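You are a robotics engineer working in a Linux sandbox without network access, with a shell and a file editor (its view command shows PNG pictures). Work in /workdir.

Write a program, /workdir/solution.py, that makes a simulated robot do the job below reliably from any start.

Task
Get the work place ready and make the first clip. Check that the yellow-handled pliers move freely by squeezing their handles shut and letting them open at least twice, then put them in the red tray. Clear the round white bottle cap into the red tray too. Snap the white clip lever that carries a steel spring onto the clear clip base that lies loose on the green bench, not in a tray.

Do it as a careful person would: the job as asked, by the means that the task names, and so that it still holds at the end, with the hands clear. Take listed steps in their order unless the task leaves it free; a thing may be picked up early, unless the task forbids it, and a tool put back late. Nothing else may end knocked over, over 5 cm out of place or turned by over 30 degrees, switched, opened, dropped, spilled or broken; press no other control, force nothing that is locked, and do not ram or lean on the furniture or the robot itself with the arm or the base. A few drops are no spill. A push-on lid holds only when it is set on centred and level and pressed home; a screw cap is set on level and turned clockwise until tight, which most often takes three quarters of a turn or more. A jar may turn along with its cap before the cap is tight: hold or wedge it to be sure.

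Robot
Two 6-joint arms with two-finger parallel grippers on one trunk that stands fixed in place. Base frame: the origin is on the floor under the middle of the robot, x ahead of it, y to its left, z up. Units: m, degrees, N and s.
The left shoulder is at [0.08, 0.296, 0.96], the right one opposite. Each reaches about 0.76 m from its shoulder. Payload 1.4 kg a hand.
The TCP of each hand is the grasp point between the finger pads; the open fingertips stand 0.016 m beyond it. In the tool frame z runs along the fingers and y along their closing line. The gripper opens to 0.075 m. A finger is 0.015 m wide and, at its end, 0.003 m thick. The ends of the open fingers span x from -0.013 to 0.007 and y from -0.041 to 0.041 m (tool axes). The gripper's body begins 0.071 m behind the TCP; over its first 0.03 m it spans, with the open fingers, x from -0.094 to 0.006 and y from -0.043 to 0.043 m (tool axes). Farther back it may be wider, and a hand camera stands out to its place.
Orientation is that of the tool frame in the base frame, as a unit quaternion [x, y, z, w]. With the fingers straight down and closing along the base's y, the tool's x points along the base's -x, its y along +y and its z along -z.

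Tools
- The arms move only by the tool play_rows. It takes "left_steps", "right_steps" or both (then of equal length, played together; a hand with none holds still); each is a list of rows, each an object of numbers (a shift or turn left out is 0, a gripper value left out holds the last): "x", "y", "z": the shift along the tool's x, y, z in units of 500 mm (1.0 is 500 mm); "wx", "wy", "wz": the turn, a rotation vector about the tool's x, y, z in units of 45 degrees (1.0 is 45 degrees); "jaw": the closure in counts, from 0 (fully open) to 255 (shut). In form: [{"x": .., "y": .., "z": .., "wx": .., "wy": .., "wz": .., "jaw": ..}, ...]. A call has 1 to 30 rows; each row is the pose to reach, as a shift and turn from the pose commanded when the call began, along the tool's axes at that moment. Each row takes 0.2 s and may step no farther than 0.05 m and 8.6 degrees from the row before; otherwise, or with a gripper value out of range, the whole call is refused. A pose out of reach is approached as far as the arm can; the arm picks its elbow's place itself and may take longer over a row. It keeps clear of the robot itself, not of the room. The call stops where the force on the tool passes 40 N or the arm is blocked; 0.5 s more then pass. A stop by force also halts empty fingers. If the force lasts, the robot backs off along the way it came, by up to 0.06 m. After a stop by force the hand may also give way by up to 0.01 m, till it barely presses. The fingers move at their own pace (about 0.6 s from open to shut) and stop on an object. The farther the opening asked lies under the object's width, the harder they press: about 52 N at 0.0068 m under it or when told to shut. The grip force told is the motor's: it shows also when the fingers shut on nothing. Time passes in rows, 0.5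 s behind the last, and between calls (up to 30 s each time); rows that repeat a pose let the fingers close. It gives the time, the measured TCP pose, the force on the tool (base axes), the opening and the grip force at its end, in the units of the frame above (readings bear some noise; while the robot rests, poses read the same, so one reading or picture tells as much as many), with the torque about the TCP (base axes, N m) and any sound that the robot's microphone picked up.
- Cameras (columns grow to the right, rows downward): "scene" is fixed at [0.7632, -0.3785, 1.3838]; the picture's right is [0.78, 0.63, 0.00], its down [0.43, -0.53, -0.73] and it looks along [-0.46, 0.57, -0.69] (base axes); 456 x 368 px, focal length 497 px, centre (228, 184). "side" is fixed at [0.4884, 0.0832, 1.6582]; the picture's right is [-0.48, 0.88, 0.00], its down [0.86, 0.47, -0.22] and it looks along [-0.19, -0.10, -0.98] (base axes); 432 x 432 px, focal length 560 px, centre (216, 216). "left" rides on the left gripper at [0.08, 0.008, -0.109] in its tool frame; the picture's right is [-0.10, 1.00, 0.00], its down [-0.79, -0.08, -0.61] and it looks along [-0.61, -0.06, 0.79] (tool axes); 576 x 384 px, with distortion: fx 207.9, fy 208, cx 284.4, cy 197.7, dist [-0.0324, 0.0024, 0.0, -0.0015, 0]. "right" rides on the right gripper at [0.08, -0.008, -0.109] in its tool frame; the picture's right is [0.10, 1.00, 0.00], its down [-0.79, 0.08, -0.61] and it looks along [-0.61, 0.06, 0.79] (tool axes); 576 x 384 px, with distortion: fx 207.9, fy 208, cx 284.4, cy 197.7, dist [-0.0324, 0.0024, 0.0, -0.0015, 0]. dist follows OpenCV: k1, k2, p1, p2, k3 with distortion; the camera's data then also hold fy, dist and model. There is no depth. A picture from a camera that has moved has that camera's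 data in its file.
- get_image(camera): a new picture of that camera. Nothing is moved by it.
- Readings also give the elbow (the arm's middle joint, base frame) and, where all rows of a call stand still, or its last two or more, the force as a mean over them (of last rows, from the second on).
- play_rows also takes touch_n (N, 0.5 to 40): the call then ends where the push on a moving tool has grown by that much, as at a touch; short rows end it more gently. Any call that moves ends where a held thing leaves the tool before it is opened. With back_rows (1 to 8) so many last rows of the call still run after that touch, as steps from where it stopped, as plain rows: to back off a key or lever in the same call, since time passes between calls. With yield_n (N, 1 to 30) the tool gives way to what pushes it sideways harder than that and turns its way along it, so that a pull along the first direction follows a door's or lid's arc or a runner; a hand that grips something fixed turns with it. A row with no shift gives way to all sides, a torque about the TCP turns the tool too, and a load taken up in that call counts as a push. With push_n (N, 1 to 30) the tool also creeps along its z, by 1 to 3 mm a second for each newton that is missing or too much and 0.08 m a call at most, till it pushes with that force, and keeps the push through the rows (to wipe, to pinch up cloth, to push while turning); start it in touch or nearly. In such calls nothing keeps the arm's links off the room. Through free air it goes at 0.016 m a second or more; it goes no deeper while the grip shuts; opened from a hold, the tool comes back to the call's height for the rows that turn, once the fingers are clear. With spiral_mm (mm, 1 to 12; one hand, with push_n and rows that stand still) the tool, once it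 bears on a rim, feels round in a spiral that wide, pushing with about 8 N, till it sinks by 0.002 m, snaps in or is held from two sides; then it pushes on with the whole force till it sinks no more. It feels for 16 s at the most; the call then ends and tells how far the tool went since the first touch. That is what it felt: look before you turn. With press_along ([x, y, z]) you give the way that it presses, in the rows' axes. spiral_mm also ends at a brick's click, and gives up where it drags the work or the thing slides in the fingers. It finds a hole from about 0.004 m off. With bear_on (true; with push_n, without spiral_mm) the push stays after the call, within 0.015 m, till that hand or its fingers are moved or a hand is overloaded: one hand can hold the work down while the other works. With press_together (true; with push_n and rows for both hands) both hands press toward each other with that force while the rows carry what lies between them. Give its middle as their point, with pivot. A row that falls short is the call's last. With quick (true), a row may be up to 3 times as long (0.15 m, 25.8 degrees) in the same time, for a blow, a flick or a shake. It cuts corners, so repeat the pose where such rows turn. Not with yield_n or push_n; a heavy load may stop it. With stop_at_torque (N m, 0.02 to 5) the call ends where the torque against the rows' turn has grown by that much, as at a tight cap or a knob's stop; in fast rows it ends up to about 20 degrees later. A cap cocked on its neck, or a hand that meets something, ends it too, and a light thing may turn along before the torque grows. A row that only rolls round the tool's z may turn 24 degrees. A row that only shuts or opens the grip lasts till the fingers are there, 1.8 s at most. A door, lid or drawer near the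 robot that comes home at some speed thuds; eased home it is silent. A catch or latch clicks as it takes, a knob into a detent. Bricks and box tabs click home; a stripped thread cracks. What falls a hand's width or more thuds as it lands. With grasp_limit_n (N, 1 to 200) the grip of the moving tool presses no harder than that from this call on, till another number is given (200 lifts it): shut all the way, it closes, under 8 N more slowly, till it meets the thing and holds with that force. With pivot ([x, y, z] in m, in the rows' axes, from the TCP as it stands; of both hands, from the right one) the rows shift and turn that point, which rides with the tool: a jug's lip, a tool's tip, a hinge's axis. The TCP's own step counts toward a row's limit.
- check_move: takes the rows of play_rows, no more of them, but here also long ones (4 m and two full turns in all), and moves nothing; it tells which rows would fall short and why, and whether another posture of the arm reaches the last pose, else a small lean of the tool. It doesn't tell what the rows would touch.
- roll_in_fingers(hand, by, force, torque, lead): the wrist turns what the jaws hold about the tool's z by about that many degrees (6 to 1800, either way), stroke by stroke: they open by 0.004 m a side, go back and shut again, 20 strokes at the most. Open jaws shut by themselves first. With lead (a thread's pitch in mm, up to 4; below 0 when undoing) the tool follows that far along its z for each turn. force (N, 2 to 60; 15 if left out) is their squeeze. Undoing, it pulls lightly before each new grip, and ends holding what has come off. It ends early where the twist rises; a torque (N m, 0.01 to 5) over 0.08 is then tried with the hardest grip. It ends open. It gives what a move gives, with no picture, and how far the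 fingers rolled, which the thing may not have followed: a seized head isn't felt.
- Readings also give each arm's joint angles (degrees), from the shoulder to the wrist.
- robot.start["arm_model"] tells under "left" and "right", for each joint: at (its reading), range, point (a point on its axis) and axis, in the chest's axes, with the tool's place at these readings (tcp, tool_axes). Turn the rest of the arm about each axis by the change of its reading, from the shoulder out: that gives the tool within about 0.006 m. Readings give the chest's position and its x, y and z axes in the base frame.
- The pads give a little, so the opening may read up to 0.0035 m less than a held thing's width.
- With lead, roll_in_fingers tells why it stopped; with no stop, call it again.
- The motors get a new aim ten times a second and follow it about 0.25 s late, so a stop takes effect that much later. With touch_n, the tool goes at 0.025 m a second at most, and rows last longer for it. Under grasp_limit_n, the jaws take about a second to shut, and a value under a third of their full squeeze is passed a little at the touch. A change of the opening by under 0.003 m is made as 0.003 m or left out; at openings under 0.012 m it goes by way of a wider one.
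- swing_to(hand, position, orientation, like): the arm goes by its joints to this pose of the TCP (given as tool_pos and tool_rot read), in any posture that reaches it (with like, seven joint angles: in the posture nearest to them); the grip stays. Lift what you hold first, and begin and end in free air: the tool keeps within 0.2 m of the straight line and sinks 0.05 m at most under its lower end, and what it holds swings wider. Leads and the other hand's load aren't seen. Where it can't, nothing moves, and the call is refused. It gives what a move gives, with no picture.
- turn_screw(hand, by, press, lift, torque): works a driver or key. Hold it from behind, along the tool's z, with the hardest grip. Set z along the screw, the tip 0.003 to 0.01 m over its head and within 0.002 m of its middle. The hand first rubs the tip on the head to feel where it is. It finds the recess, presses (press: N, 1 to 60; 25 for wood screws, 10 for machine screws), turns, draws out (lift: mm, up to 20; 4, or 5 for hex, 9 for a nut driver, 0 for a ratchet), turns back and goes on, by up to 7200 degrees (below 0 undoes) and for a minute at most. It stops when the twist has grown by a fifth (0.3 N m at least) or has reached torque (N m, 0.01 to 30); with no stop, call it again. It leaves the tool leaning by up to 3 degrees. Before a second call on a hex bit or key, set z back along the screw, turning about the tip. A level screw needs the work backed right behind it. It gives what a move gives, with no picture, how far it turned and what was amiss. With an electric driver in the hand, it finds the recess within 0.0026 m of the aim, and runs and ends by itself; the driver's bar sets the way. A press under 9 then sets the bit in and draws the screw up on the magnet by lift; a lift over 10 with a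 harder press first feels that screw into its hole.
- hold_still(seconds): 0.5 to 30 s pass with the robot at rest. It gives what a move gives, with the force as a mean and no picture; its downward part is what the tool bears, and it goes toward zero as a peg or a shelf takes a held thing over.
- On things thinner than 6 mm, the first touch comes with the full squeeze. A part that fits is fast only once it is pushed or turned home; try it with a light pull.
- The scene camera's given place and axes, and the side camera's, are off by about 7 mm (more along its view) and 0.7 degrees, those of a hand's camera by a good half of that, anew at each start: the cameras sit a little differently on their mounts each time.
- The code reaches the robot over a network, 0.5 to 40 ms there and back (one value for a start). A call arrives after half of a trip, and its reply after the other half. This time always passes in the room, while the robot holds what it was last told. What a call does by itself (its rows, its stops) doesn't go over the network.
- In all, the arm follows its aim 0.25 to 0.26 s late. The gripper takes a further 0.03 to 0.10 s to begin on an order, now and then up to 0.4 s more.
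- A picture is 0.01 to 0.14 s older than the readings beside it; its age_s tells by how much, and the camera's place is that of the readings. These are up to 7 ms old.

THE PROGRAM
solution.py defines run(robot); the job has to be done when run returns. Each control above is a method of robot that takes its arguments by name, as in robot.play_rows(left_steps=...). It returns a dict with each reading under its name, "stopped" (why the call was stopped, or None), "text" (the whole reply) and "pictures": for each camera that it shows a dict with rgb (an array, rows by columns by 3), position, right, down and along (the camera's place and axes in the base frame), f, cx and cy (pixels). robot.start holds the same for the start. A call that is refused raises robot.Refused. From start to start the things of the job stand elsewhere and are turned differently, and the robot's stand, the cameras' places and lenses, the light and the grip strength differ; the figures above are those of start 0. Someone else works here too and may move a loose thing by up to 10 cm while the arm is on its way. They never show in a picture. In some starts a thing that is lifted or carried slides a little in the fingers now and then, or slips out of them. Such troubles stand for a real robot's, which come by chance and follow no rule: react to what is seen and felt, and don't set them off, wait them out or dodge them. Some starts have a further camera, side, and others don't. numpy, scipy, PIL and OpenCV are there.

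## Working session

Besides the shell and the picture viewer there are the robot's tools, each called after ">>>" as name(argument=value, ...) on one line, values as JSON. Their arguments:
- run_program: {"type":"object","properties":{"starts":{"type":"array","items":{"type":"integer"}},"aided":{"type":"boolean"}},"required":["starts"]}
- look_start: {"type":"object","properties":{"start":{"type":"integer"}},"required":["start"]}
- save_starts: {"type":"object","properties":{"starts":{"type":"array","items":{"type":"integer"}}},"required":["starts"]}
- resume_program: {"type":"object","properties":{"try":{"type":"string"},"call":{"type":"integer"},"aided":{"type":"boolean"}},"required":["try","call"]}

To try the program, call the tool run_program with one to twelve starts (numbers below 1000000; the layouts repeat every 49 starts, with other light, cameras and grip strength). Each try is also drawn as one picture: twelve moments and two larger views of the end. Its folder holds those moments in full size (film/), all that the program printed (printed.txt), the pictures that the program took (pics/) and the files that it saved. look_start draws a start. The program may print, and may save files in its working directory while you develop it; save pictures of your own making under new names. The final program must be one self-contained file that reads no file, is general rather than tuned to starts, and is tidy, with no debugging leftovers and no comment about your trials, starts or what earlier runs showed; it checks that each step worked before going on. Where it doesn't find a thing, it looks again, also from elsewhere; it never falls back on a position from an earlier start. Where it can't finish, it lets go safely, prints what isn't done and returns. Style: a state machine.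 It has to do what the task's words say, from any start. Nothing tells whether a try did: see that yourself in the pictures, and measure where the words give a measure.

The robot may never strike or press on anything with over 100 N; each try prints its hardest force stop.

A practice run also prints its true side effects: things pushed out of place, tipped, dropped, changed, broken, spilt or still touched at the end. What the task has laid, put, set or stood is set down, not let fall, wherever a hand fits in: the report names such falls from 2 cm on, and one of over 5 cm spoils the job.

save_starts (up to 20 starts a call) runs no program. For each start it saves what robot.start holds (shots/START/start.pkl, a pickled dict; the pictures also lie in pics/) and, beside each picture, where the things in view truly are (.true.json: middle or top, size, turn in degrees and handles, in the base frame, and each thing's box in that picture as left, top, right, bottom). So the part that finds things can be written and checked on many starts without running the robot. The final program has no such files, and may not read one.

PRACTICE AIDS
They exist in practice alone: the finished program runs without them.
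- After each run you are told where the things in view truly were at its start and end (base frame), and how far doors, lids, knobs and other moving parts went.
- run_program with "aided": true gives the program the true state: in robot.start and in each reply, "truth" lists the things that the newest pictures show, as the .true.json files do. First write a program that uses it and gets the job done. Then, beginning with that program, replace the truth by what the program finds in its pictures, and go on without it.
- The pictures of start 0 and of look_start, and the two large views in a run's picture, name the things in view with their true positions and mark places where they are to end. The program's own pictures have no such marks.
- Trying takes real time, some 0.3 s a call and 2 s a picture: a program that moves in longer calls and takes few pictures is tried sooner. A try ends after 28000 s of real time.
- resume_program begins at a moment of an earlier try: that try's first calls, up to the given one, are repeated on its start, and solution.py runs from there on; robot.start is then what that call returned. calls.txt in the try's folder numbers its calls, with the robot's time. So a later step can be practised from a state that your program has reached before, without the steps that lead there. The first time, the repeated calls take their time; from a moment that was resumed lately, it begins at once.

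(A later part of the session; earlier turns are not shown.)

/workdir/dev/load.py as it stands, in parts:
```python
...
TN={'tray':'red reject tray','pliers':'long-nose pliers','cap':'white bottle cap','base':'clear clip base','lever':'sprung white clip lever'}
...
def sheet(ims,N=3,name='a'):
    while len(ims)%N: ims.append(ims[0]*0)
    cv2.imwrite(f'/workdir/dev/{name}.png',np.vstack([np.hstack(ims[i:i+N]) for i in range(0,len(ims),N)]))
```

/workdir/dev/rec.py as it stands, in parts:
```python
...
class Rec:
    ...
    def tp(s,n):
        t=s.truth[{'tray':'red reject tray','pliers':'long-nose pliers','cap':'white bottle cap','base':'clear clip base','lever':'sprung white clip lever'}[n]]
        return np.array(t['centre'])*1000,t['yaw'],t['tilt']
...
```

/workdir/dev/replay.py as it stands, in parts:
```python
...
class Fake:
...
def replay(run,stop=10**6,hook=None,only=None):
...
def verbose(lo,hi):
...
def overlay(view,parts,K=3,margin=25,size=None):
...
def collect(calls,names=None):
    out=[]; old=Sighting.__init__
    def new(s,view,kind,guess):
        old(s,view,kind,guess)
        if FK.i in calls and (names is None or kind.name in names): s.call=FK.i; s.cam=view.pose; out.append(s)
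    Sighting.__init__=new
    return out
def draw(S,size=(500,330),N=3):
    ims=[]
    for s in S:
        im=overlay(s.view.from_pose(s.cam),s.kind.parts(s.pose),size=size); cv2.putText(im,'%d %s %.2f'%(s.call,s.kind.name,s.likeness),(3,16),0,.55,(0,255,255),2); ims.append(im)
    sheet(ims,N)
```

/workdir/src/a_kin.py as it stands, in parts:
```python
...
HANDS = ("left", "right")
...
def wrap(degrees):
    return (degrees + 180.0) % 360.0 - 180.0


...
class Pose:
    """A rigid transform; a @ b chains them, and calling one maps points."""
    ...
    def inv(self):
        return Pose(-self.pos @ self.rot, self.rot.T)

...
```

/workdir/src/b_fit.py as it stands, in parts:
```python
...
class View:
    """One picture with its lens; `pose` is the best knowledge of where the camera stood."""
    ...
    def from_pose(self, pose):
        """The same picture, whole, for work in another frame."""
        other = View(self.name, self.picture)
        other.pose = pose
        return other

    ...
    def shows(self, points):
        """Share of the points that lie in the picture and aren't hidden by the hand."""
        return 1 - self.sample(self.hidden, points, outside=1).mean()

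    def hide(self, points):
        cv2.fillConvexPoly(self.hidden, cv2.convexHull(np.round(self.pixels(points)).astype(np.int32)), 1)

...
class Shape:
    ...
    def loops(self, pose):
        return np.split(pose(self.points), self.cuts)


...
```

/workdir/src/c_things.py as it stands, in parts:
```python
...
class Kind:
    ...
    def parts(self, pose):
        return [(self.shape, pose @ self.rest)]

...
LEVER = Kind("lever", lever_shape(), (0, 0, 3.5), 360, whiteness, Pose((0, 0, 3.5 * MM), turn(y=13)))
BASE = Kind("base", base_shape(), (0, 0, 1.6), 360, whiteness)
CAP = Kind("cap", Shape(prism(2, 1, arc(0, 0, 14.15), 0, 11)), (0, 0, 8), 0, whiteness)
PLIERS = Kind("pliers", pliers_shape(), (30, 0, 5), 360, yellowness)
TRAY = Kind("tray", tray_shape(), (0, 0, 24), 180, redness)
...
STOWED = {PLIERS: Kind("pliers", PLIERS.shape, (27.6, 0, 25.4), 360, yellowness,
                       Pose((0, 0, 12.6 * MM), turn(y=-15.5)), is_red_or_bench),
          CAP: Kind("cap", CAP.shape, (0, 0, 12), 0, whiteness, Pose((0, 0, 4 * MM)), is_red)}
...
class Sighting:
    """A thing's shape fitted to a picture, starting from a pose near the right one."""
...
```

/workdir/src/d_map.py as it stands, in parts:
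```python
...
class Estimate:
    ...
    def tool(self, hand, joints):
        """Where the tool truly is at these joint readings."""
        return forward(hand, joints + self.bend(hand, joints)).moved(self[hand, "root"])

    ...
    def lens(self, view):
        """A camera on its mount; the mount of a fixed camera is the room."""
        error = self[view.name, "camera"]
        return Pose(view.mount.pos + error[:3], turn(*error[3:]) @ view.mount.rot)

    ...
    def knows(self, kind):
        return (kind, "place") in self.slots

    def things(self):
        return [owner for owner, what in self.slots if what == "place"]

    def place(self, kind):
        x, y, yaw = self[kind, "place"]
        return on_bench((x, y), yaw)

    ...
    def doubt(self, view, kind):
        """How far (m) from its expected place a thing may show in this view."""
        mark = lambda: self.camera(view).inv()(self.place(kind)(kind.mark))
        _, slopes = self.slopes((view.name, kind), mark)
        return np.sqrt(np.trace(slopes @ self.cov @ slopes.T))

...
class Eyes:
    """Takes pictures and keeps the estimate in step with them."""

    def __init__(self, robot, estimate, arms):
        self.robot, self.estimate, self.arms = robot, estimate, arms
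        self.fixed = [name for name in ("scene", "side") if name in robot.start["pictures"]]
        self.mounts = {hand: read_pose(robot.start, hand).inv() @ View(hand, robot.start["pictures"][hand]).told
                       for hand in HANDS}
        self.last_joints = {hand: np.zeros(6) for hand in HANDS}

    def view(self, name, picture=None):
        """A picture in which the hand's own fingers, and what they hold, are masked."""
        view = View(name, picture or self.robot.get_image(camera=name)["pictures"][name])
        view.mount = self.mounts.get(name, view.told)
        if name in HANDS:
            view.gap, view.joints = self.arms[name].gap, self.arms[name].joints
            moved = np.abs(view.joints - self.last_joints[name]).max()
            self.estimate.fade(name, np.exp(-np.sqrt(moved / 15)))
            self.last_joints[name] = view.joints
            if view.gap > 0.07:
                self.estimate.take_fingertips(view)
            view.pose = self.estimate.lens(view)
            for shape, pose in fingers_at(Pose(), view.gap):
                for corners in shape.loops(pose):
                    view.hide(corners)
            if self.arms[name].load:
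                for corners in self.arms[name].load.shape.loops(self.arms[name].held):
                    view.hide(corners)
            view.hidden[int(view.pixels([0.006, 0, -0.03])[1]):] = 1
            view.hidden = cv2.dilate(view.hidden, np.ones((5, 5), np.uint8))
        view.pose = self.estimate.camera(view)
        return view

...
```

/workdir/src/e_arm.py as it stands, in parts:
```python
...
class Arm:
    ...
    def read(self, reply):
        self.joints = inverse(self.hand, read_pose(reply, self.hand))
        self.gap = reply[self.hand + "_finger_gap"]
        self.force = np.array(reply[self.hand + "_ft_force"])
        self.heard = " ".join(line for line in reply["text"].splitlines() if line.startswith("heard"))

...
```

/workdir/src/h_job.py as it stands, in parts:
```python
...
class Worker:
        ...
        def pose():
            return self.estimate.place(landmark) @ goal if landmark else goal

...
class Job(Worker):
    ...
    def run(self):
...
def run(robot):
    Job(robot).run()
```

```bash
cd /workdir; grep -v -e lowered runs/036_start1/dbg.txt | cut -c1-150| awk 'NR<12 || NR>38'; cat > dev/r1.py <<'E'
exec(open('/workdir/dev/replay.py').read())
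verbose(155,159)
S=collect([125,157,201],['pliers','tray'])
replay('036_start0',202)
ims=[cv2.resize(np.uint8(FK.L[i][2]['pictures'][FK.L[i][1]['camera']]['rgb'][...,::-1]),(500,330)) for i in (125,157,201)]
FK=Fake('036_start1',0)
ii=[i for i,l in enumerate(FK.L) if l[0]=='get_image' and FK.L[i-1][2].get(l[1]['camera']+'_finger_gap',1)<0.02][:3]; print(ii)
ims+=[cv2.resize(np.uint8(FK.L[i][2]['pictures'][FK.L[i][1]['camera']]['rgb'][...,::-1]),(500,330)) for i in ii]
for s in S[:3]:
    im=overlay(s.view.from_pose(s.cam),s.kind.parts(s.pose),size=(500,330)); cv2.putText(im,'%d %s %.2f'%(s.call,s.kind.name,s.likeness),(3,16),0,.55,(0,255,255),2); ims.append(im)
sheet(ims)
E
python3 dev/r1.py
```

```text
[16] survey 8s ['tray [-1. -2.] 0', 'pliers [  8. -10.] -2', 'cap [-0. -3.] 0', 'base [-1. -2.] -0', 'lever [-1. -3.] 0']
[16] choose pliers left ease 11.8 face 0 lean 10 bank 0
Setback in checking the pliers: the pliers is not where it was
[40] found pliers [  4. -10.] -5 True
[40] choose pliers left ease 11.8 face 0 lean 10 bank 0
[61] reached pliers miss [-0.05 -0.23 -0.15] q [-31.  25. 126.  25.  11.  75.]
[73] confirmed pliers [  2. -10.] -3 true z,tilt 755.0 0
[73] choose pliers right ease 10.2 face 0 lean 30 bank 0 goal [442. -72.] -124
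Setback in putting the pliers in the tray: the pliers is not where it was
[101] found pliers [  3. -11.] -5 True
[101] choose pliers right ease 10.2 face 0 lean 30 bank 0 goal [444. -72.] -124
[348] set down cap
[351] confirmed cap [-0. -2.] 0 true z,tilt 759.0 0
[351] choose lever left ease 8.1 face 0 lean 18 bank 0
[351] relay 1.0s base left ease 8.5 face 180 lean 10 bank 8 goal [475. 100.] -90
[375] reached base miss [ 0.43  0.58 -0.14] q [ -24.   58.   65.   47.   -9. -101.]
[378] took base gap 13.5 held [-3.83  0.   20.86]
[387] set down base
[390] confirmed base [-3.  1.] -0 true z,tilt 753.0 0
[390] choose base left ease 7.1 face 0 lean 5 bank 0
[404] reached lever miss [ 0.53  0.37 -0.07] q [-18.  38. 103.  28.  18.  55.]
[407] took lever gap 14.3 held [ 6.63  0.   14.39]
[414] behind gap 14.3 held [ 6.76 -0.34 14.33] q [-24.  48.  82.  50.   6. 113.] T [ 1. -1.  8.] 1 2|0
[427]   lined aim [-3.5  0. ] land [-3.33 -0.09] z 5.9 q 0.96
[430]   down [-2.99 -0.42  3.85] Fz 3.0 T [-2. -1.  4.] 1 2|2
[456]   lined aim [-0.5  0. ] land [-0.39 -0.19] z 4.3 q 0.97
[459]   down [-0.56 -0.    3.54] Fz 3.1 T [-0.  0.  4.] 0 1|0
[483]   lined aim [-0.62  0.08] land [-0.62 -0.16] z 4.9 q 0.96
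[485]   IN after 2 [-0.55 -2.22  0.83]
[486]     press 5 z 0.2 Fz 7.2 gap 14.3 
[487]     press 9 z -0.5 Fz 9.5 gap 14.3 
[488]     press 13 z -1.7 Fz 11.5 gap 14.3 
[489]     press 16 z -3.2 Fz 15.1 gap 14.3 heard: snap
[490]     press 2 z -0.7 Fz 4.6 gap 14.3 
Not done: putting the pliers in the tray
Setback in putting the pliers in the tray: the fingers missed the pliers
  [157] track pliers failed; shows 0.49 doubt 3.3
  [157] track tray failed; shows 0.85 doubt 3.0
  [157] fit base like 0.95 qual 0.97 shown 1.00 size 14 moved [ 1.   1.1 -0.2] 1
  [157]   take base res -0.5 1.5 0.6 0.5% 
  [157] track lever failed; shows 0.00 doubt 1.9
Setback in putting the cap in the tray: the tray is not where it was
Setback in putting the cap in the tray: the tray is not where it was
stopped: end 202
[123, 160, 193]
```

View /workdir/dev/a.png

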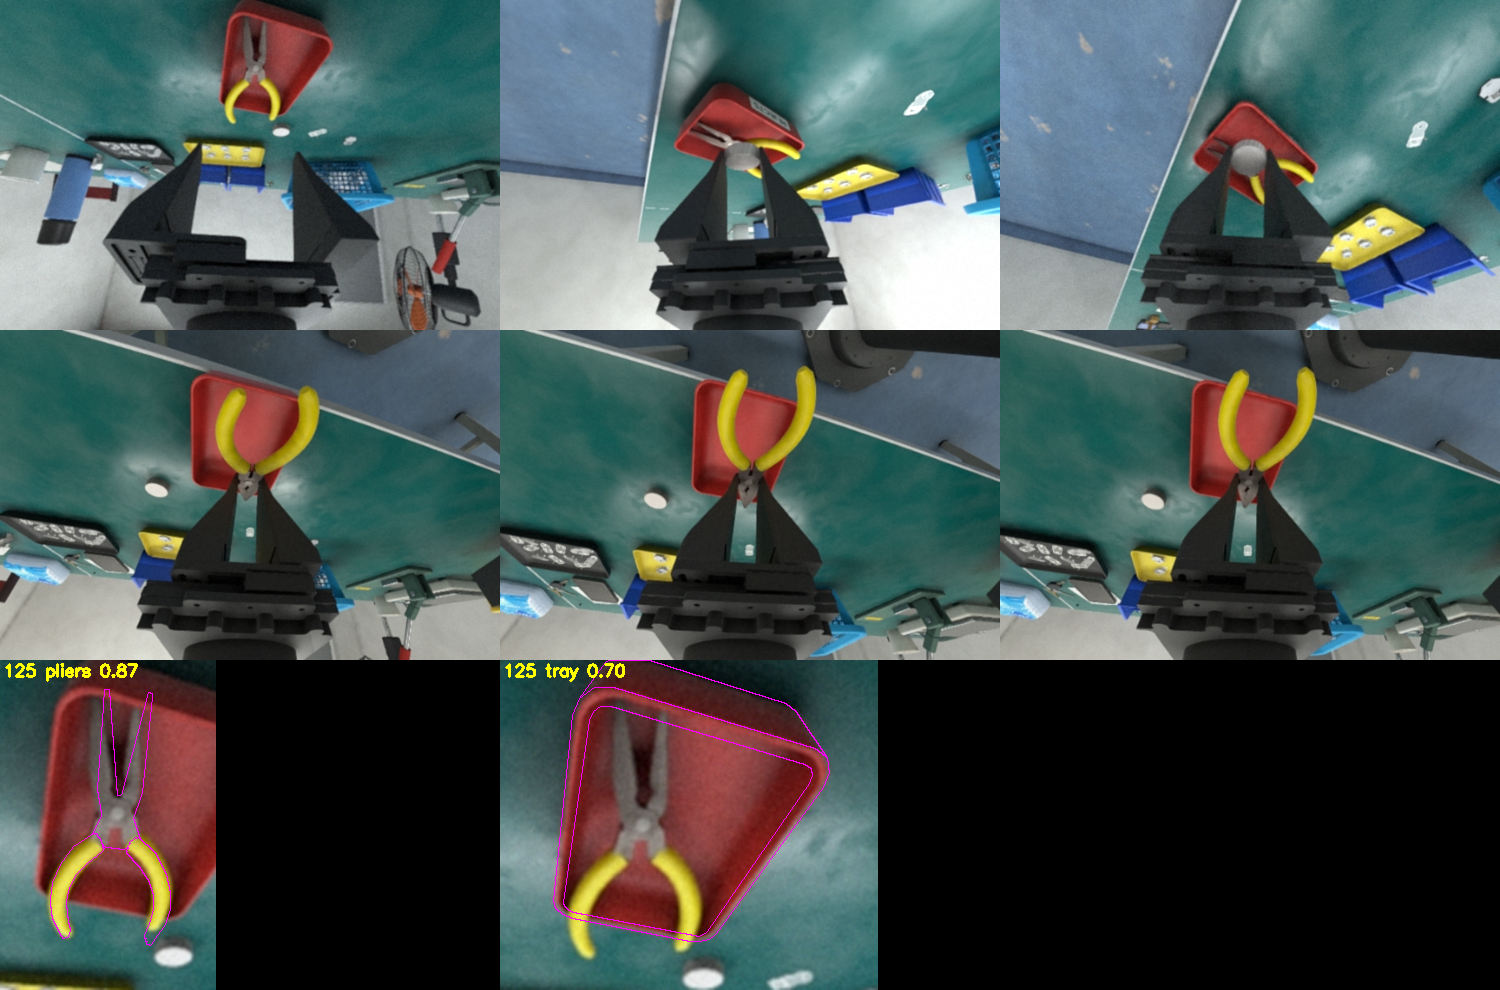

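```bash
cd /workdir; cat >> dev/replay.py <<'E'
def pics(run,calls,size=(400,267)):
    L=Fake(run,0).L; ims=[]
    for i in calls:
        im=cv2.resize(np.uint8(L[i][2]['pictures'][L[i][1]['camera']]['rgb'][...,::-1]),size,interpolation=cv2.INTER_AREA); cv2.putText(im,'%s:%d'%(run[-2:],i),(3,16),0,.55,(0,255,255),2); ims.append(im)
    return ims
def piccalls(run,lo,hi): return [i for i,l in enumerate(Fake(run,0).L) if l[0]=='get_image' and lo<=i<=hi]
def moves(run,names=('long-nose pliers','white bottle cap','clear clip base','sprung white clip lever','red reject tray')):
    last={}
    for i,(n,k,r) in enumerate(Fake(run,0).L):
        for t in r.get('truth',[]):
            if t['name'] in names:
                p=np.array(t['centre'])*1000; o=last.get(t['name'])
                if o is not None and (np.linalg.norm(p-o[1])>4 or abs(wrap(t['yaw']-o[2]))>8): print('  %s moved between %d and %d: %s yaw %d tilt %d'%(t['name'],o[0],i,(p-o[1]).round(),wrap(t['yaw']-o[2]),t['tilt']))
                last[t['name']]=(i,p,t['yaw'])
E
cat > dev/r1.py <<'E'
exec(open('/workdir/dev/replay.py').read())
moves('036_start0',['long-nose pliers']); print(); moves('036_start1',['long-nose pliers'])
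verbose(20,96)
import io,contextlib
b=io.StringIO()
with contextlib.redirect_stdout(b): replay('036_start1',96)
print('\n'.join(l for l in b.getvalue().splitlines() if 'pliers' in l))
sheet(pics('036_start0',piccalls('036_start0',60,77))+pics('036_start1',piccalls('036_start1',24,35))+pics('036_start1',piccalls('036_start1',82,96)),4)
E
python3 dev/r1.py
```

```text
  long-nose pliers moved between 38 and 39: [-1. -4.  0.] yaw 9 tilt 0
  long-nose pliers moved between 39 and 40: [2. 3. 0.] yaw -9 tilt 0
  long-nose pliers moved between 40 and 41: [-1. -4.  0.] yaw 9 tilt 0
  long-nose pliers moved between 41 and 42: [1. 3. 0.] yaw -9 tilt 0
  long-nose pliers moved between 42 and 43: [-1. -4.  0.] yaw 8 tilt 0
  long-nose pliers moved between 43 and 44: [1. 3. 0.] yaw -9 tilt 0
  long-nose pliers moved between 54 and 55: [-10. -62.   0.] yaw -109 tilt 0
  long-nose pliers moved between 102 and 103: [-2. -2. 13.] yaw 0 tilt 1
  long-nose pliers moved between 103 and 104: [ 118. -140.   45.] yaw 35 tilt 14
  long-nose pliers moved between 105 and 106: [  1.  -1. -15.] yaw 1 tilt 14
  long-nose pliers moved between 111 and 112: [ -3.  -2. -24.] yaw 0 tilt 14
  long-nose pliers moved between 120 and 121: [-1. -4. -1.] yaw -3 tilt 15

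  long-nose pliers moved between 61 and 62: [4. 1. 0.] yaw 9 tilt 0
  long-nose pliers moved between 62 and 63: [-3.  0.  0.] yaw -10 tilt 0
  long-nose pliers moved between 63 and 64: [4. 1. 0.] yaw 9 tilt 0
  long-nose pliers moved between 66 and 67: [-3.  1.  0.] yaw -9 tilt 0
  long-nose pliers moved between 119 and 120: [ 0. -4.  0.] yaw 9 tilt 0
  long-nose pliers moved between 120 and 121: [-2. -2.  9.] yaw 0 tilt 1
  long-nose pliers moved between 121 and 122: [  95. -249.   50.] yaw 5 tilt 16
  long-nose pliers moved between 123 and 124: [-16. 111. -18.] yaw -56 tilt 2
  long-nose pliers moved between 124 and 125: [  1.   0. -35.] yaw 0 tilt 1
  long-nose pliers moved between 135 and 136: [-2. -2. -5.] yaw 0 tilt 1
  long-nose pliers moved between 156 and 157: [-3. -3.  0.] yaw 8 tilt 0
  long-nose pliers moved between 157 and 158: [-2. -2. 13.] yaw 0 tilt 1
  long-nose pliers moved between 158 and 159: [  18. -111.   50.] yaw 57 tilt 16
  long-nose pliers moved between 160 and 161: [-14. 111. -21.] yaw -56 tilt 2
  long-nose pliers moved between 161 and 162: [  0.   0. -35.] yaw 0 tilt 1
  long-nose pliers moved between 165 and 166: [-1. -2. -6.] yaw 0 tilt 1
  long-nose pliers moved between 169 and 170: [0. 4. 0.] yaw -9 tilt 0
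  long-nose pliers moved between 190 and 191: [-2. -2. 14.] yaw 0 tilt 1
  long-nose pliers moved between 191 and 192: [  17. -110.   47.] yaw 60 tilt 16
  long-nose pliers moved between 193 and 194: [-15. 110. -22.] yaw -56 tilt 1
  long-nose pliers moved between 194 and 195: [  1.   2. -34.] yaw 0 tilt 1
  long-nose pliers moved between 198 and 199: [2. 1. 7.] yaw 0 tilt 1
  long-nose pliers moved between 200 and 201: [-1. -1. -6.] yaw 0 tilt 0
  long-nose pliers moved between 203 and 204: [0. 4. 0.] yaw -10 tilt 0
  long-nose pliers moved between 226 and 227: [-1.  0. 15.] yaw 0 tilt 0
  long-nose pliers moved between 227 and 228: [  18. -112.   46.] yaw 64 tilt 15
  long-nose pliers moved between 229 and 230: [-17. 110. -22.] yaw -57 tilt 2
  long-nose pliers moved between 230 and 231: [ -1.   0. -34.] yaw 0 tilt 2
  long-nose pliers moved between 237 and 238: [-2. -2. -5.] yaw 0 tilt 1
  long-nose pliers moved between 266 and 267: [-3. -2.  0.] yaw 9 tilt 0
  long-nose pliers moved between 267 and 268: [-2. -2. 14.] yaw 0 tilt 0
  long-nose pliers moved between 268 and 269: [  21. -112.   48.] yaw 59 tilt 15
  long-nose pliers moved between 270 and 271: [-16. 111. -21.] yaw -57 tilt 1
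  long-nose pliers moved between 271 and 272: [  1.   1. -36.] yaw 0 tilt 1
  long-nose pliers moved between 279 and 280: [-2. -2. -6.] yaw 0 tilt 1
  [20] fit pliers like 0.91 qual 0.87 shown 1.00 size 68 moved [1.6 0.5 0.7] -2
  [20]   take pliers res 1.5 0.4 -1.5 0.5% 
  [22] fit pliers like 0.86 qual 0.82 shown 0.94 size 84 moved [1.  2.  0.6] -0
  [22]   take pliers res -1.1 -0.0 -0.8 0.4% 
  [24] fit pliers like 0.77 qual 0.78 shown 0.84 size 93 moved [1.6 2.4 0.5] -0
  [24]   take pliers res -0.7 -1.4 -0.4 -0.2% 
  [32] fit pliers like 0.74 qual 0.77 shown 0.70 size 98 moved [2.6 1.  0.7] -0
  [32] track pliers failed; shows 0.76 doubt 2.4
Setback in checking the pliers: the pliers is not where it was
  [38] fit pliers like 0.94 qual 0.96 shown 0.34 size 65 moved [-2.4  2.6 -1.2] 5
  [38] fit pliers like 0.73 qual 0.94 shown 0.76 size 63 moved [-1.4  1.7 -0.5] -2
  [40] fit pliers like 0.91 qual 0.89 shown 1.00 size 61 moved [-2.9  3.  -0.3] 5
  [40]   take pliers res 0.0 0.0 -0.0 -0.1% 
  [42] fit pliers like 0.91 qual 0.87 shown 1.00 size 68 moved [-0.1  0.9  0.3] 2
  [42]   take pliers res 0.0 0.8 1.7 0.4% 
  [44] fit pliers like 0.84 qual 0.82 shown 0.94 size 84 moved [1.1 3.  0.8] 1
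  [44]   take pliers res -1.2 -0.6 0.7 0.3% 
  [46] fit pliers like 0.76 qual 0.78 shown 0.84 size 92 moved [-0.6  1.5  0.9] 1
  [46]   take pliers res -1.2 -2.3 1.2 -0.3% 
  [54] fit pliers like 0.69 qual 0.78 shown 0.72 size 98 moved [1.6 2.1 0.6] 0
  [54]   take pliers res -0.2 -3.9 0.3 -1.5% 
  [60] fit pliers like 0.77 qual 0.74 shown 0.76 size 99 moved [-0.3  2.9  1.1] 2
  [60]   take pliers res -1.9 -0.9 1.8 0.5% 
  [73] fit pliers like 0.92 qual 0.88 shown 1.00 size 62 moved [1.3 0.2 0.5] -1
  [73]   take pliers res 0.3 -4.3 -1.0 -0.8% 
  [78] fit pliers like 0.85 qual 0.84 shown 0.92 size 78 moved [-1.1 -3.3  4.3] -0
  [78]   take pliers res 1.3 -10.7 -0.5 0.4% 
  [80] fit pliers like 0.85 qual 0.83 shown 1.00 size 103 moved [0.4 0.2 2.6] 1
  [80]   take pliers res 1.1 -3.6 1.0 1.1% 
  [82] fit pliers like 0.74 qual 0.79 shown 1.00 size 115 moved [1.4 1.3 1.2] 1
  [82]   take pliers res 1.9 -4.9 1.4 -1.2% 
  [91] fit pliers like 0.64 qual 0.75 shown 0.97 size 123 moved [2.1 2.5 0.6] 1
  [91] track pliers failed; shows 1.00 doubt 2.6
Setback in putting the pliers in the tray: the pliers is not where it was
```

View /workdir/dev/a.png

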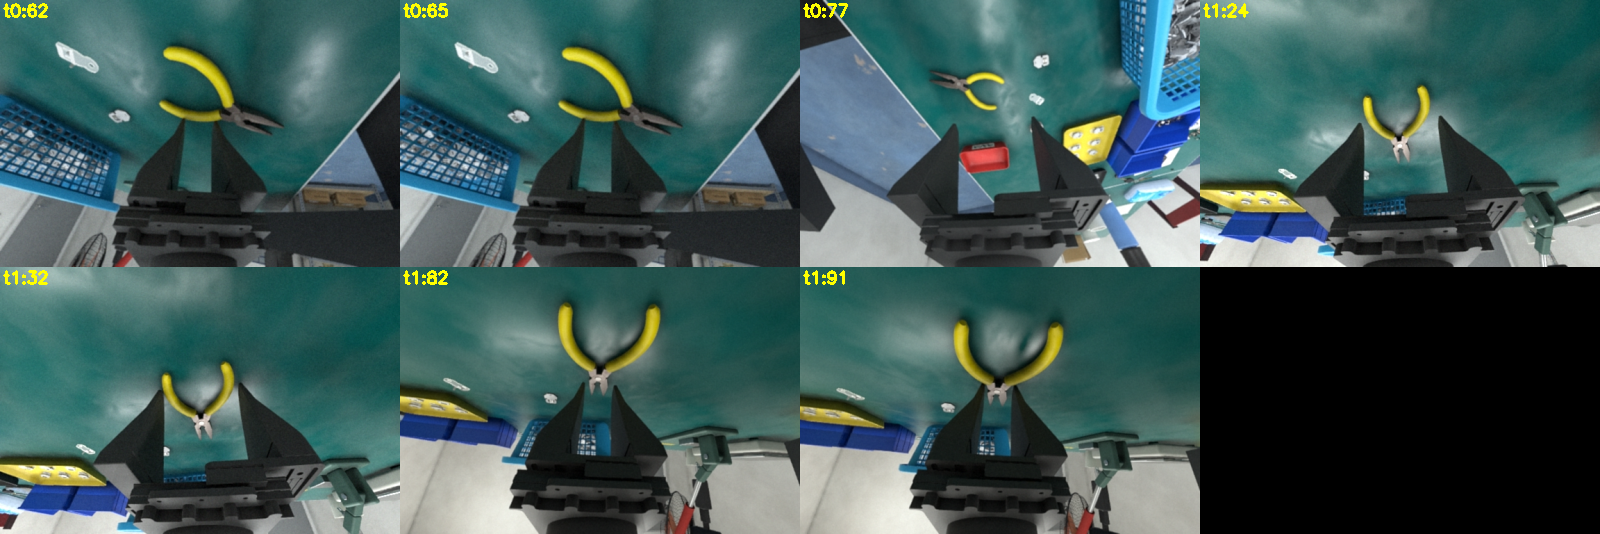

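```bash
cd /workdir; cat > dev/mkset.py <<'E'
# dump every tracking attempt of the coloured things: picture index, camera pose, hidden mask, prediction, truth
exec(open('/workdir/dev/replay.py').read())
import io,contextlib
D=[]; tr=Eyes.track; NAME={TRAY:'TRAY',PLIERS:'PLIERS',STOWED[PLIERS]:'SP',STOWED[CAP]:'SC',CAP:'CAP',BASE:'BASE',LEVER:'LEVER'}
def t(e,view,kind):
    E=e.estimate
    if E.knows(kind) and view.shows(E.place(kind)(kind.outline))>.15:
        arm=e.arms.get(view.name); T={}
        for l in FK.L[:FK.i+1]:
            for x in l[2].get('truth',[]): T[x['name']]=x
        D.append(dict(run=RUN,call=FK.i,cam=view.name,kind=NAME[kind],pose=(view.pose.pos,view.pose.rot),hidden=np.packbits(view.hidden),doubt=E.doubt(view,kind),places={NAME[k]:(E.place(k).pos,E.place(k).rot) for k in E.things()},load=arm and arm.load and (NAME[arm.load],arm.held.pos,arm.held.rot),lens=(E.lens(view).pos,E.lens(view).rot),truth=T.get(TN[kind.name])))
    return tr(e,view,kind)
Eyes.track=t
for RUN,stop in (('036_start0',240),('036_start1',200),('036_start2',190)):
    with contextlib.redirect_stdout(io.StringIO()): replay(RUN,stop)
    print(RUN,FK.i,len(D))
pickle.dump(D,open('dev/set1.pkl','wb'))
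E
time python3 dev/mkset.py
```

```text
036_start0 240 85
036_start1 200 175
036_start2 190 251
real	1m37.379s
user	1m34.372s
sys	0m1.712s
```

```bash
cd /workdir; cat > dev/t1.py <<'E'
exec(open('/workdir/dev/replay.py').read())
D=pickle.load(open('dev/set1.pkl','rb')); K=dict(TRAY=TRAY,PLIERS=PLIERS,SP=STOWED[PLIERS],SC=STOWED[CAP],CAP=CAP,BASE=BASE,LEVER=LEVER)
LOG={}
def view_of(d):
    if d['run'] not in LOG: LOG.clear(); LOG[d['run']]=Fake(d['run'],0).L
    v=View(d['cam'],LOG[d['run']][d['call']][2]['pictures'][d['cam']]); v.pose=Pose(*d['pose']); v.hidden=np.unpackbits(d['hidden']).reshape(v.hidden.shape); return v
def chroma(rgb): return 400*rgb/(rgb.sum(-1,keepdims=True)+40)
if __name__=='__main__':
  for d in D:
    if d['kind'] not in sys.argv[1].split(',') or d['cam'] not in HANDS: continue
    k=K[d['kind']]; v=view_of(d); p=Pose(*d['places'][d['kind']]); out=''
    dist=np.linalg.norm(v.pose.pos-p.pos)
    if dist>.25: continue
    t0=k.tint
    for mode in (0,1):
        if mode: v.rgb=chroma(v.rgb); k.tint=lambda c:np.maximum(t0(c),0)
        s=Sighting(v,k,p); k.tint=t0
        out+=' | %.2f %s %3.0f'%(s.likeness,((s.pose(k.mark)-p(k.mark))@p.rot*1000).round(1),wrap(s.pose.yaw-p.yaw))
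    print(d['run'][-1],d['call'],d['kind'],'%.0f'%(dist*1000),'sh %.2f'%v.shows(p(k.outline)),'L' if d['load'] else ' ',out)
E
python3 dev/t1.py PLIERS
```

```text
0 9 PLIERS 238 sh 1.00    | 0.92 [ 2.5  1.1 -1.3]   1 | 0.91 [ 2.6  1.7 -0.7]   2
0 20 PLIERS 249 sh 1.00    | 0.92 [-0.4 -0.1 -0.3]  -1 | 0.91 [ 0.6  0.2 -1.2]  -0
0 22 PLIERS 210 sh 0.94    | 0.90 [ 0.1 -0.2 -0.5]  -1 | 0.90 [ 1.6  0.1 -0.8]  -0
0 24 PLIERS 193 sh 0.88    | 0.87 [ 0.6 -0.2 -0.2]   0 | 0.89 [ 2.3  0.5 -0.8]  -0
0 29 PLIERS 183 sh 0.76    | 0.85 [0.8 0.8 0.9]  -1 | 0.87 [1.8 0.9 0. ]  -0
0 38 PLIERS 184 sh 0.76    | 0.85 [0.5 1.1 0.5]  -2 | 0.86 [ 1.2  1.5 -0.1]  -2
0 54 PLIERS 224 sh 1.00    | 0.92 [ 5.5 -0.3  0.7]   2 | 0.92 [ 3.8 -0.   1.4]   2
0 81 PLIERS 222 sh 1.00    | 0.92 [-0.4  2.  -0.5]   3 | 0.91 [-2.4  1.8  0.2]   4
1 7 PLIERS 243 sh 0.27    | -0.48 [-9.5  3.3  0.5]  -2 | -0.30 [-5.4  1.1  0.6]   0
1 20 PLIERS 247 sh 1.00    | 0.90 [ 0.5  1.6 -0. ]  -2 | 0.90 [ 2.5  1.6 -0.1]  -1
1 22 PLIERS 207 sh 0.94    | 0.85 [ 0.1 -1.1  0.6]  -0 | 0.89 [ 2.6 -0.5 -0.8]  -1
1 24 PLIERS 190 sh 0.88    | 0.76 [-1.  -0.4  0.6]  -0 | 0.86 [ 2.9 -1.  -0.5]   1
1 32 PLIERS 181 sh 0.76    | 0.74 [-2.8  1.2  0.7]  -0 | 0.82 [1.8 0.5 0.3]   1
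1 42 PLIERS 246 sh 1.00    | 0.91 [ 1.1 -0.2  0.2]   2 | 0.90 [ 2.5 -0.2 -0.3]   3
1 44 PLIERS 208 sh 0.94    | 0.84 [-0.2 -1.2  1. ]   1 | 0.89 [ 2.8 -0.6 -0.6]   1
1 46 PLIERS 191 sh 0.88    | 0.78 [-1.4 -0.9  1. ]   1 | 0.86 [ 2.  -0.1 -0.2]  -0
1 54 PLIERS 181 sh 0.76    | 0.70 [-3.2  0.1  0.7]  -0 | 0.82 [ 1.5 -0.4  0.4]   1
1 60 PLIERS 182 sh 0.76    | 0.70 [-1.6 -1.1  0.8]   1 | 0.82 [ 3.1 -1.7  0.3]   3
1 78 PLIERS 211 sh 0.86    | 0.84 [-5.9  0.3  3.8]  -1 | 0.86 [-3.7  0.5  3.1]  -2
1 80 PLIERS 172 sh 1.00    | 0.84 [-1.2  0.7  1.9]   0 | 0.82 [0.8 0.8 1.2]   1
1 82 PLIERS 158 sh 1.00    | 0.76 [-2.9  0.5  0.8]   1 | 0.81 [0.1 0.3 0.6]   1
1 91 PLIERS 150 sh 1.00    | 0.69 [-5.1  0.6  0.7]   1 | 0.79 [-1.2  0.1 -0.1]   1
1 106 PLIERS 210 sh 0.86    | 0.93 [ 0.  -0.3  1.7]  -0 | 0.93 [2.  0.1 1. ]  -1
1 108 PLIERS 172 sh 1.00    | 0.83 [-1.7 -0.2  1.7]   2 | 0.82 [-0.4  0.6 -0.4]   1
1 110 PLIERS 157 sh 1.00    | 0.82 [-0.6 -0.5  1.2]   1 | 0.82 [ 0.3 -0.4 -0.5]   2
1 114 PLIERS 149 sh 0.99    | 0.72 [-4.6  0.1  0.6]   2 | 0.80 [-1.1 -0.1  0.1]   1
1 115 PLIERS 150 sh 0.99    | 0.69 [-4.5 -0.4  1. ]   2 | 0.80 [-0.3 -0.6  0.1]   1
1 142 PLIERS 218 sh 0.95    | 0.91 [4.6 3.7 0.9]  -1 | 0.91 [6.4 4.  0.9]  -0
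1 144 PLIERS 177 sh 1.00    | 0.85 [ 0.1 -0.5  1. ]  -0 | 0.86 [ 0.8  0.2 -1.1]  -0
1 146 PLIERS 160 sh 1.00    | 0.85 [0.1 0.1 1.2]   0 | 0.85 [ 0.3  0.6 -1. ]   0
1 152 PLIERS 149 sh 0.96    | 0.81 [ 0.1 -0.4  1.6]   1 | 0.84 [ 1.1  0.2 -0.2]   1
1 155 PLIERS 149 sh 1.00    | 0.83 [2.  0.1 2.3]   0 | 0.84 [ 1.   0.5 -0.3]   1
1 173 PLIERS 214 sh 0.95    | 0.92 [ 4.9 -0.2  1.3]  -3 | 0.90 [ 4.9 -0.1 -0.2]  -3
1 175 PLIERS 177 sh 1.00    | 0.87 [ 1.3 -0.7  0.6]   0 | 0.86 [ 1.5 -0.2 -0.9]  -0
1 177 PLIERS 160 sh 1.00    | 0.84 [ 1.6 -0.6  1. ]   0 | 0.84 [ 1.8 -0.3 -0.6]   1
1 184 PLIERS 149 sh 1.00    | 0.79 [-0.2  0.1  1.3]  -0 | 0.84 [1.4 0.4 0.1]  -0
1 188 PLIERS 149 sh 1.00    | 0.80 [-0.1  0.8  1.6]  -1 | 0.84 [ 0.2  0.9 -0.3]   0
2 9 PLIERS 236 sh 0.89    | 0.88 [ 3.6 -1.8  0.4]   0 | 0.82 [ 3.2 -1.4  0.8]   1
2 20 PLIERS 214 sh 1.00    | 0.92 [-0.7 -1.1 -0.6]   0 | 0.89 [-0.3 -1.2 -1.3]   1
2 22 PLIERS 163 sh 1.00    | 0.92 [ 0.7  0.2 -0.8]   0 | 0.90 [ 0.  -0.   1.2]   0
2 24 PLIERS 141 sh 1.00    | 0.91 [ 1.8  1.5 -0.6]   0 | 0.90 [1.  1.3 0. ]   0
2 32 PLIERS 125 sh 1.00    | 0.87 [1.5 0.8 0. ]   1 | 0.89 [0.  0.4 0.8]   0
2 37 PLIERS 126 sh 1.00    | 0.89 [ 0.3 -0.3  0.3]   0 | 0.89 [-1.  -0.4  0.6]  -0
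2 50 PLIERS 226 sh 1.00    | 0.91 [-3.5  0.  -0.2]   1 | 0.89 [-3.8  0.1 -0.5]   1
2 54 PLIERS 225 sh 1.00    | 0.92 [-1.3  2.9 -0.7]   0 | 0.89 [-2.4  2.3  0.7]   0
```

```bash
cd /workdir; python3 - <<'E'
exec(open('/workdir/dev/t1.py').read().split("if __name__")[0])
ims=[]
for d in D:
    if d['kind']!='TRAY' or d['cam'] not in HANDS: continue
    k=TRAY; v=view_of(d); p=Pose(*d['places']['TRAY']); out=''
    dist=np.linalg.norm(v.pose.pos-p.pos)
    if dist>.26: continue
    for n in ('SP','SC'):
        if n in d['places']:
            for c in K[n].shape.loops(Pose(*d['places'][n])@K[n].rest): v.hide(c)
    if d['load']:
        ld=K[d['load'][0]]; tool=v.pose@Pose(*d['lens']).inv(); v.hide((tool@Pose(*d['load'][1:]))(ld.shape.points))
    v.hidden=cv2.dilate(v.hidden,np.ones((5,5),np.uint8))
    t0=k.tint; rgb=v.rgb
    for mode in (0,1):
        if mode: v.rgb=chroma(v.rgb); k.tint=lambda c:np.maximum(t0(c),0)
        s=Sighting(v,k,p); k.tint=t0
        out+=' | %.2f %s %3.0f'%(s.likeness,((s.pose(k.mark)-p(k.mark))@p.rot*1000).round(1),wrap(s.pose.yaw-p.yaw))
    print(d['run'][-1],d['call'],d['kind'],'%.0f'%(dist*1000),'sh %.2f'%v.shows(p(k.outline)),'L' if d['load'] else ' ',out)
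    if d['load'] and len(ims)<8:
        v.rgb=np.clip(v.rgb,0,255)*(1-.5*v.hidden[...,None]); ims.append(overlay(v,k.parts(s.pose),size=(330,260)))
sheet(ims,4)
E
```

```text
0 105 TRAY 185 sh 0.94 L  | 0.89 [ 1.2 -1.1 -2.3]   0 | 0.86 [ 3.6 -1.  -3.1]  -0
0 125 TRAY 221 sh 0.77    | 0.86 [ 2.5 -0.4 -2.5]  -1 | 0.79 [ 4.3  0.3 -4.8]  -0
0 157 TRAY 198 sh 0.73 L  | 0.82 [ 1.9 -2.  -0.4]   1 | 0.80 [ 2.6 -3.1 -0.6]   0
0 201 TRAY 209 sh 0.75 L  | 0.92 [-0.  -0.1 -1.9]  -0 | 0.90 [-0.1 -0.6 -2.8]  -1
0 238 TRAY 207 sh 0.75 L  | 0.92 [ 0.6 -0.6 -2. ]  -0 | 0.91 [ 0.6 -1.3 -3.5]  -0
1 16 TRAY 258 sh 1.00    | 0.94 [-0.   1.2 -1. ]  -0 | 0.81 [ 0.6  0.4 -3.9]  -0
1 123 TRAY 190 sh 0.44 L  | 0.90 [-0.5  0.  -1.6]   0 | 0.90 [-0.6  0.3 -2.3]   1
1 142 TRAY 248 sh 1.00    | 0.87 [-1.  -3.4 -1.8]   1 | 0.77 [-1.  -3.5 -3. ]   1
1 160 TRAY 198 sh 0.31 L  | 0.95 [-2.   0.1 -0.6]  -1 | 0.94 [-3.   0.7 -1.1]   1
1 173 TRAY 244 sh 0.94    | 0.86 [ 0.6 -1.2 -1.6]   1 | 0.77 [ 0.5 -1.5 -2.8]   0
1 193 TRAY 197 sh 0.31 L  | 0.94 [-1.3  0.1 -0.8]  -0 | 0.92 [-2.6  0.7 -1. ]   1
2 14 TRAY 258 sh 1.00    | 0.73 [ 1.6 -4.2 -2.9]  -1 | 0.82 [ 6.4 -6.9 -2.7]  -1
2 16 TRAY 253 sh 1.00    | 0.92 [-2.  -1.6 -3.9]  -0 | 0.89 [-2.1 -1.6 -6.5]   0
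2 71 TRAY 183 sh 0.84 L  | 0.87 [ 2.   0.7 -2.6]   0 | 0.88 [ 3.8  1.1 -3.2]   0
2 90 TRAY 228 sh 0.76    | 0.88 [ 0.2 -0.  -2.3]   0 | 0.87 [ 0.9  0.3 -3.8]   0
2 115 TRAY 165 sh 0.73 L  | 0.82 [-0.7 -1.7 -1. ]   0 | 0.80 [-0.6 -2.  -1.2]  -0
2 129 TRAY 214 sh 0.77    | 0.79 [-1.3 -1.5 -1.8]  -0 | 0.74 [-1.2 -1.5 -2.6]   0
2 131 TRAY 224 sh 0.43    | 0.89 [ 1.1 -1.3 -0.9]   1 | 0.88 [ 1.4 -0.2 -2.9]   0
```

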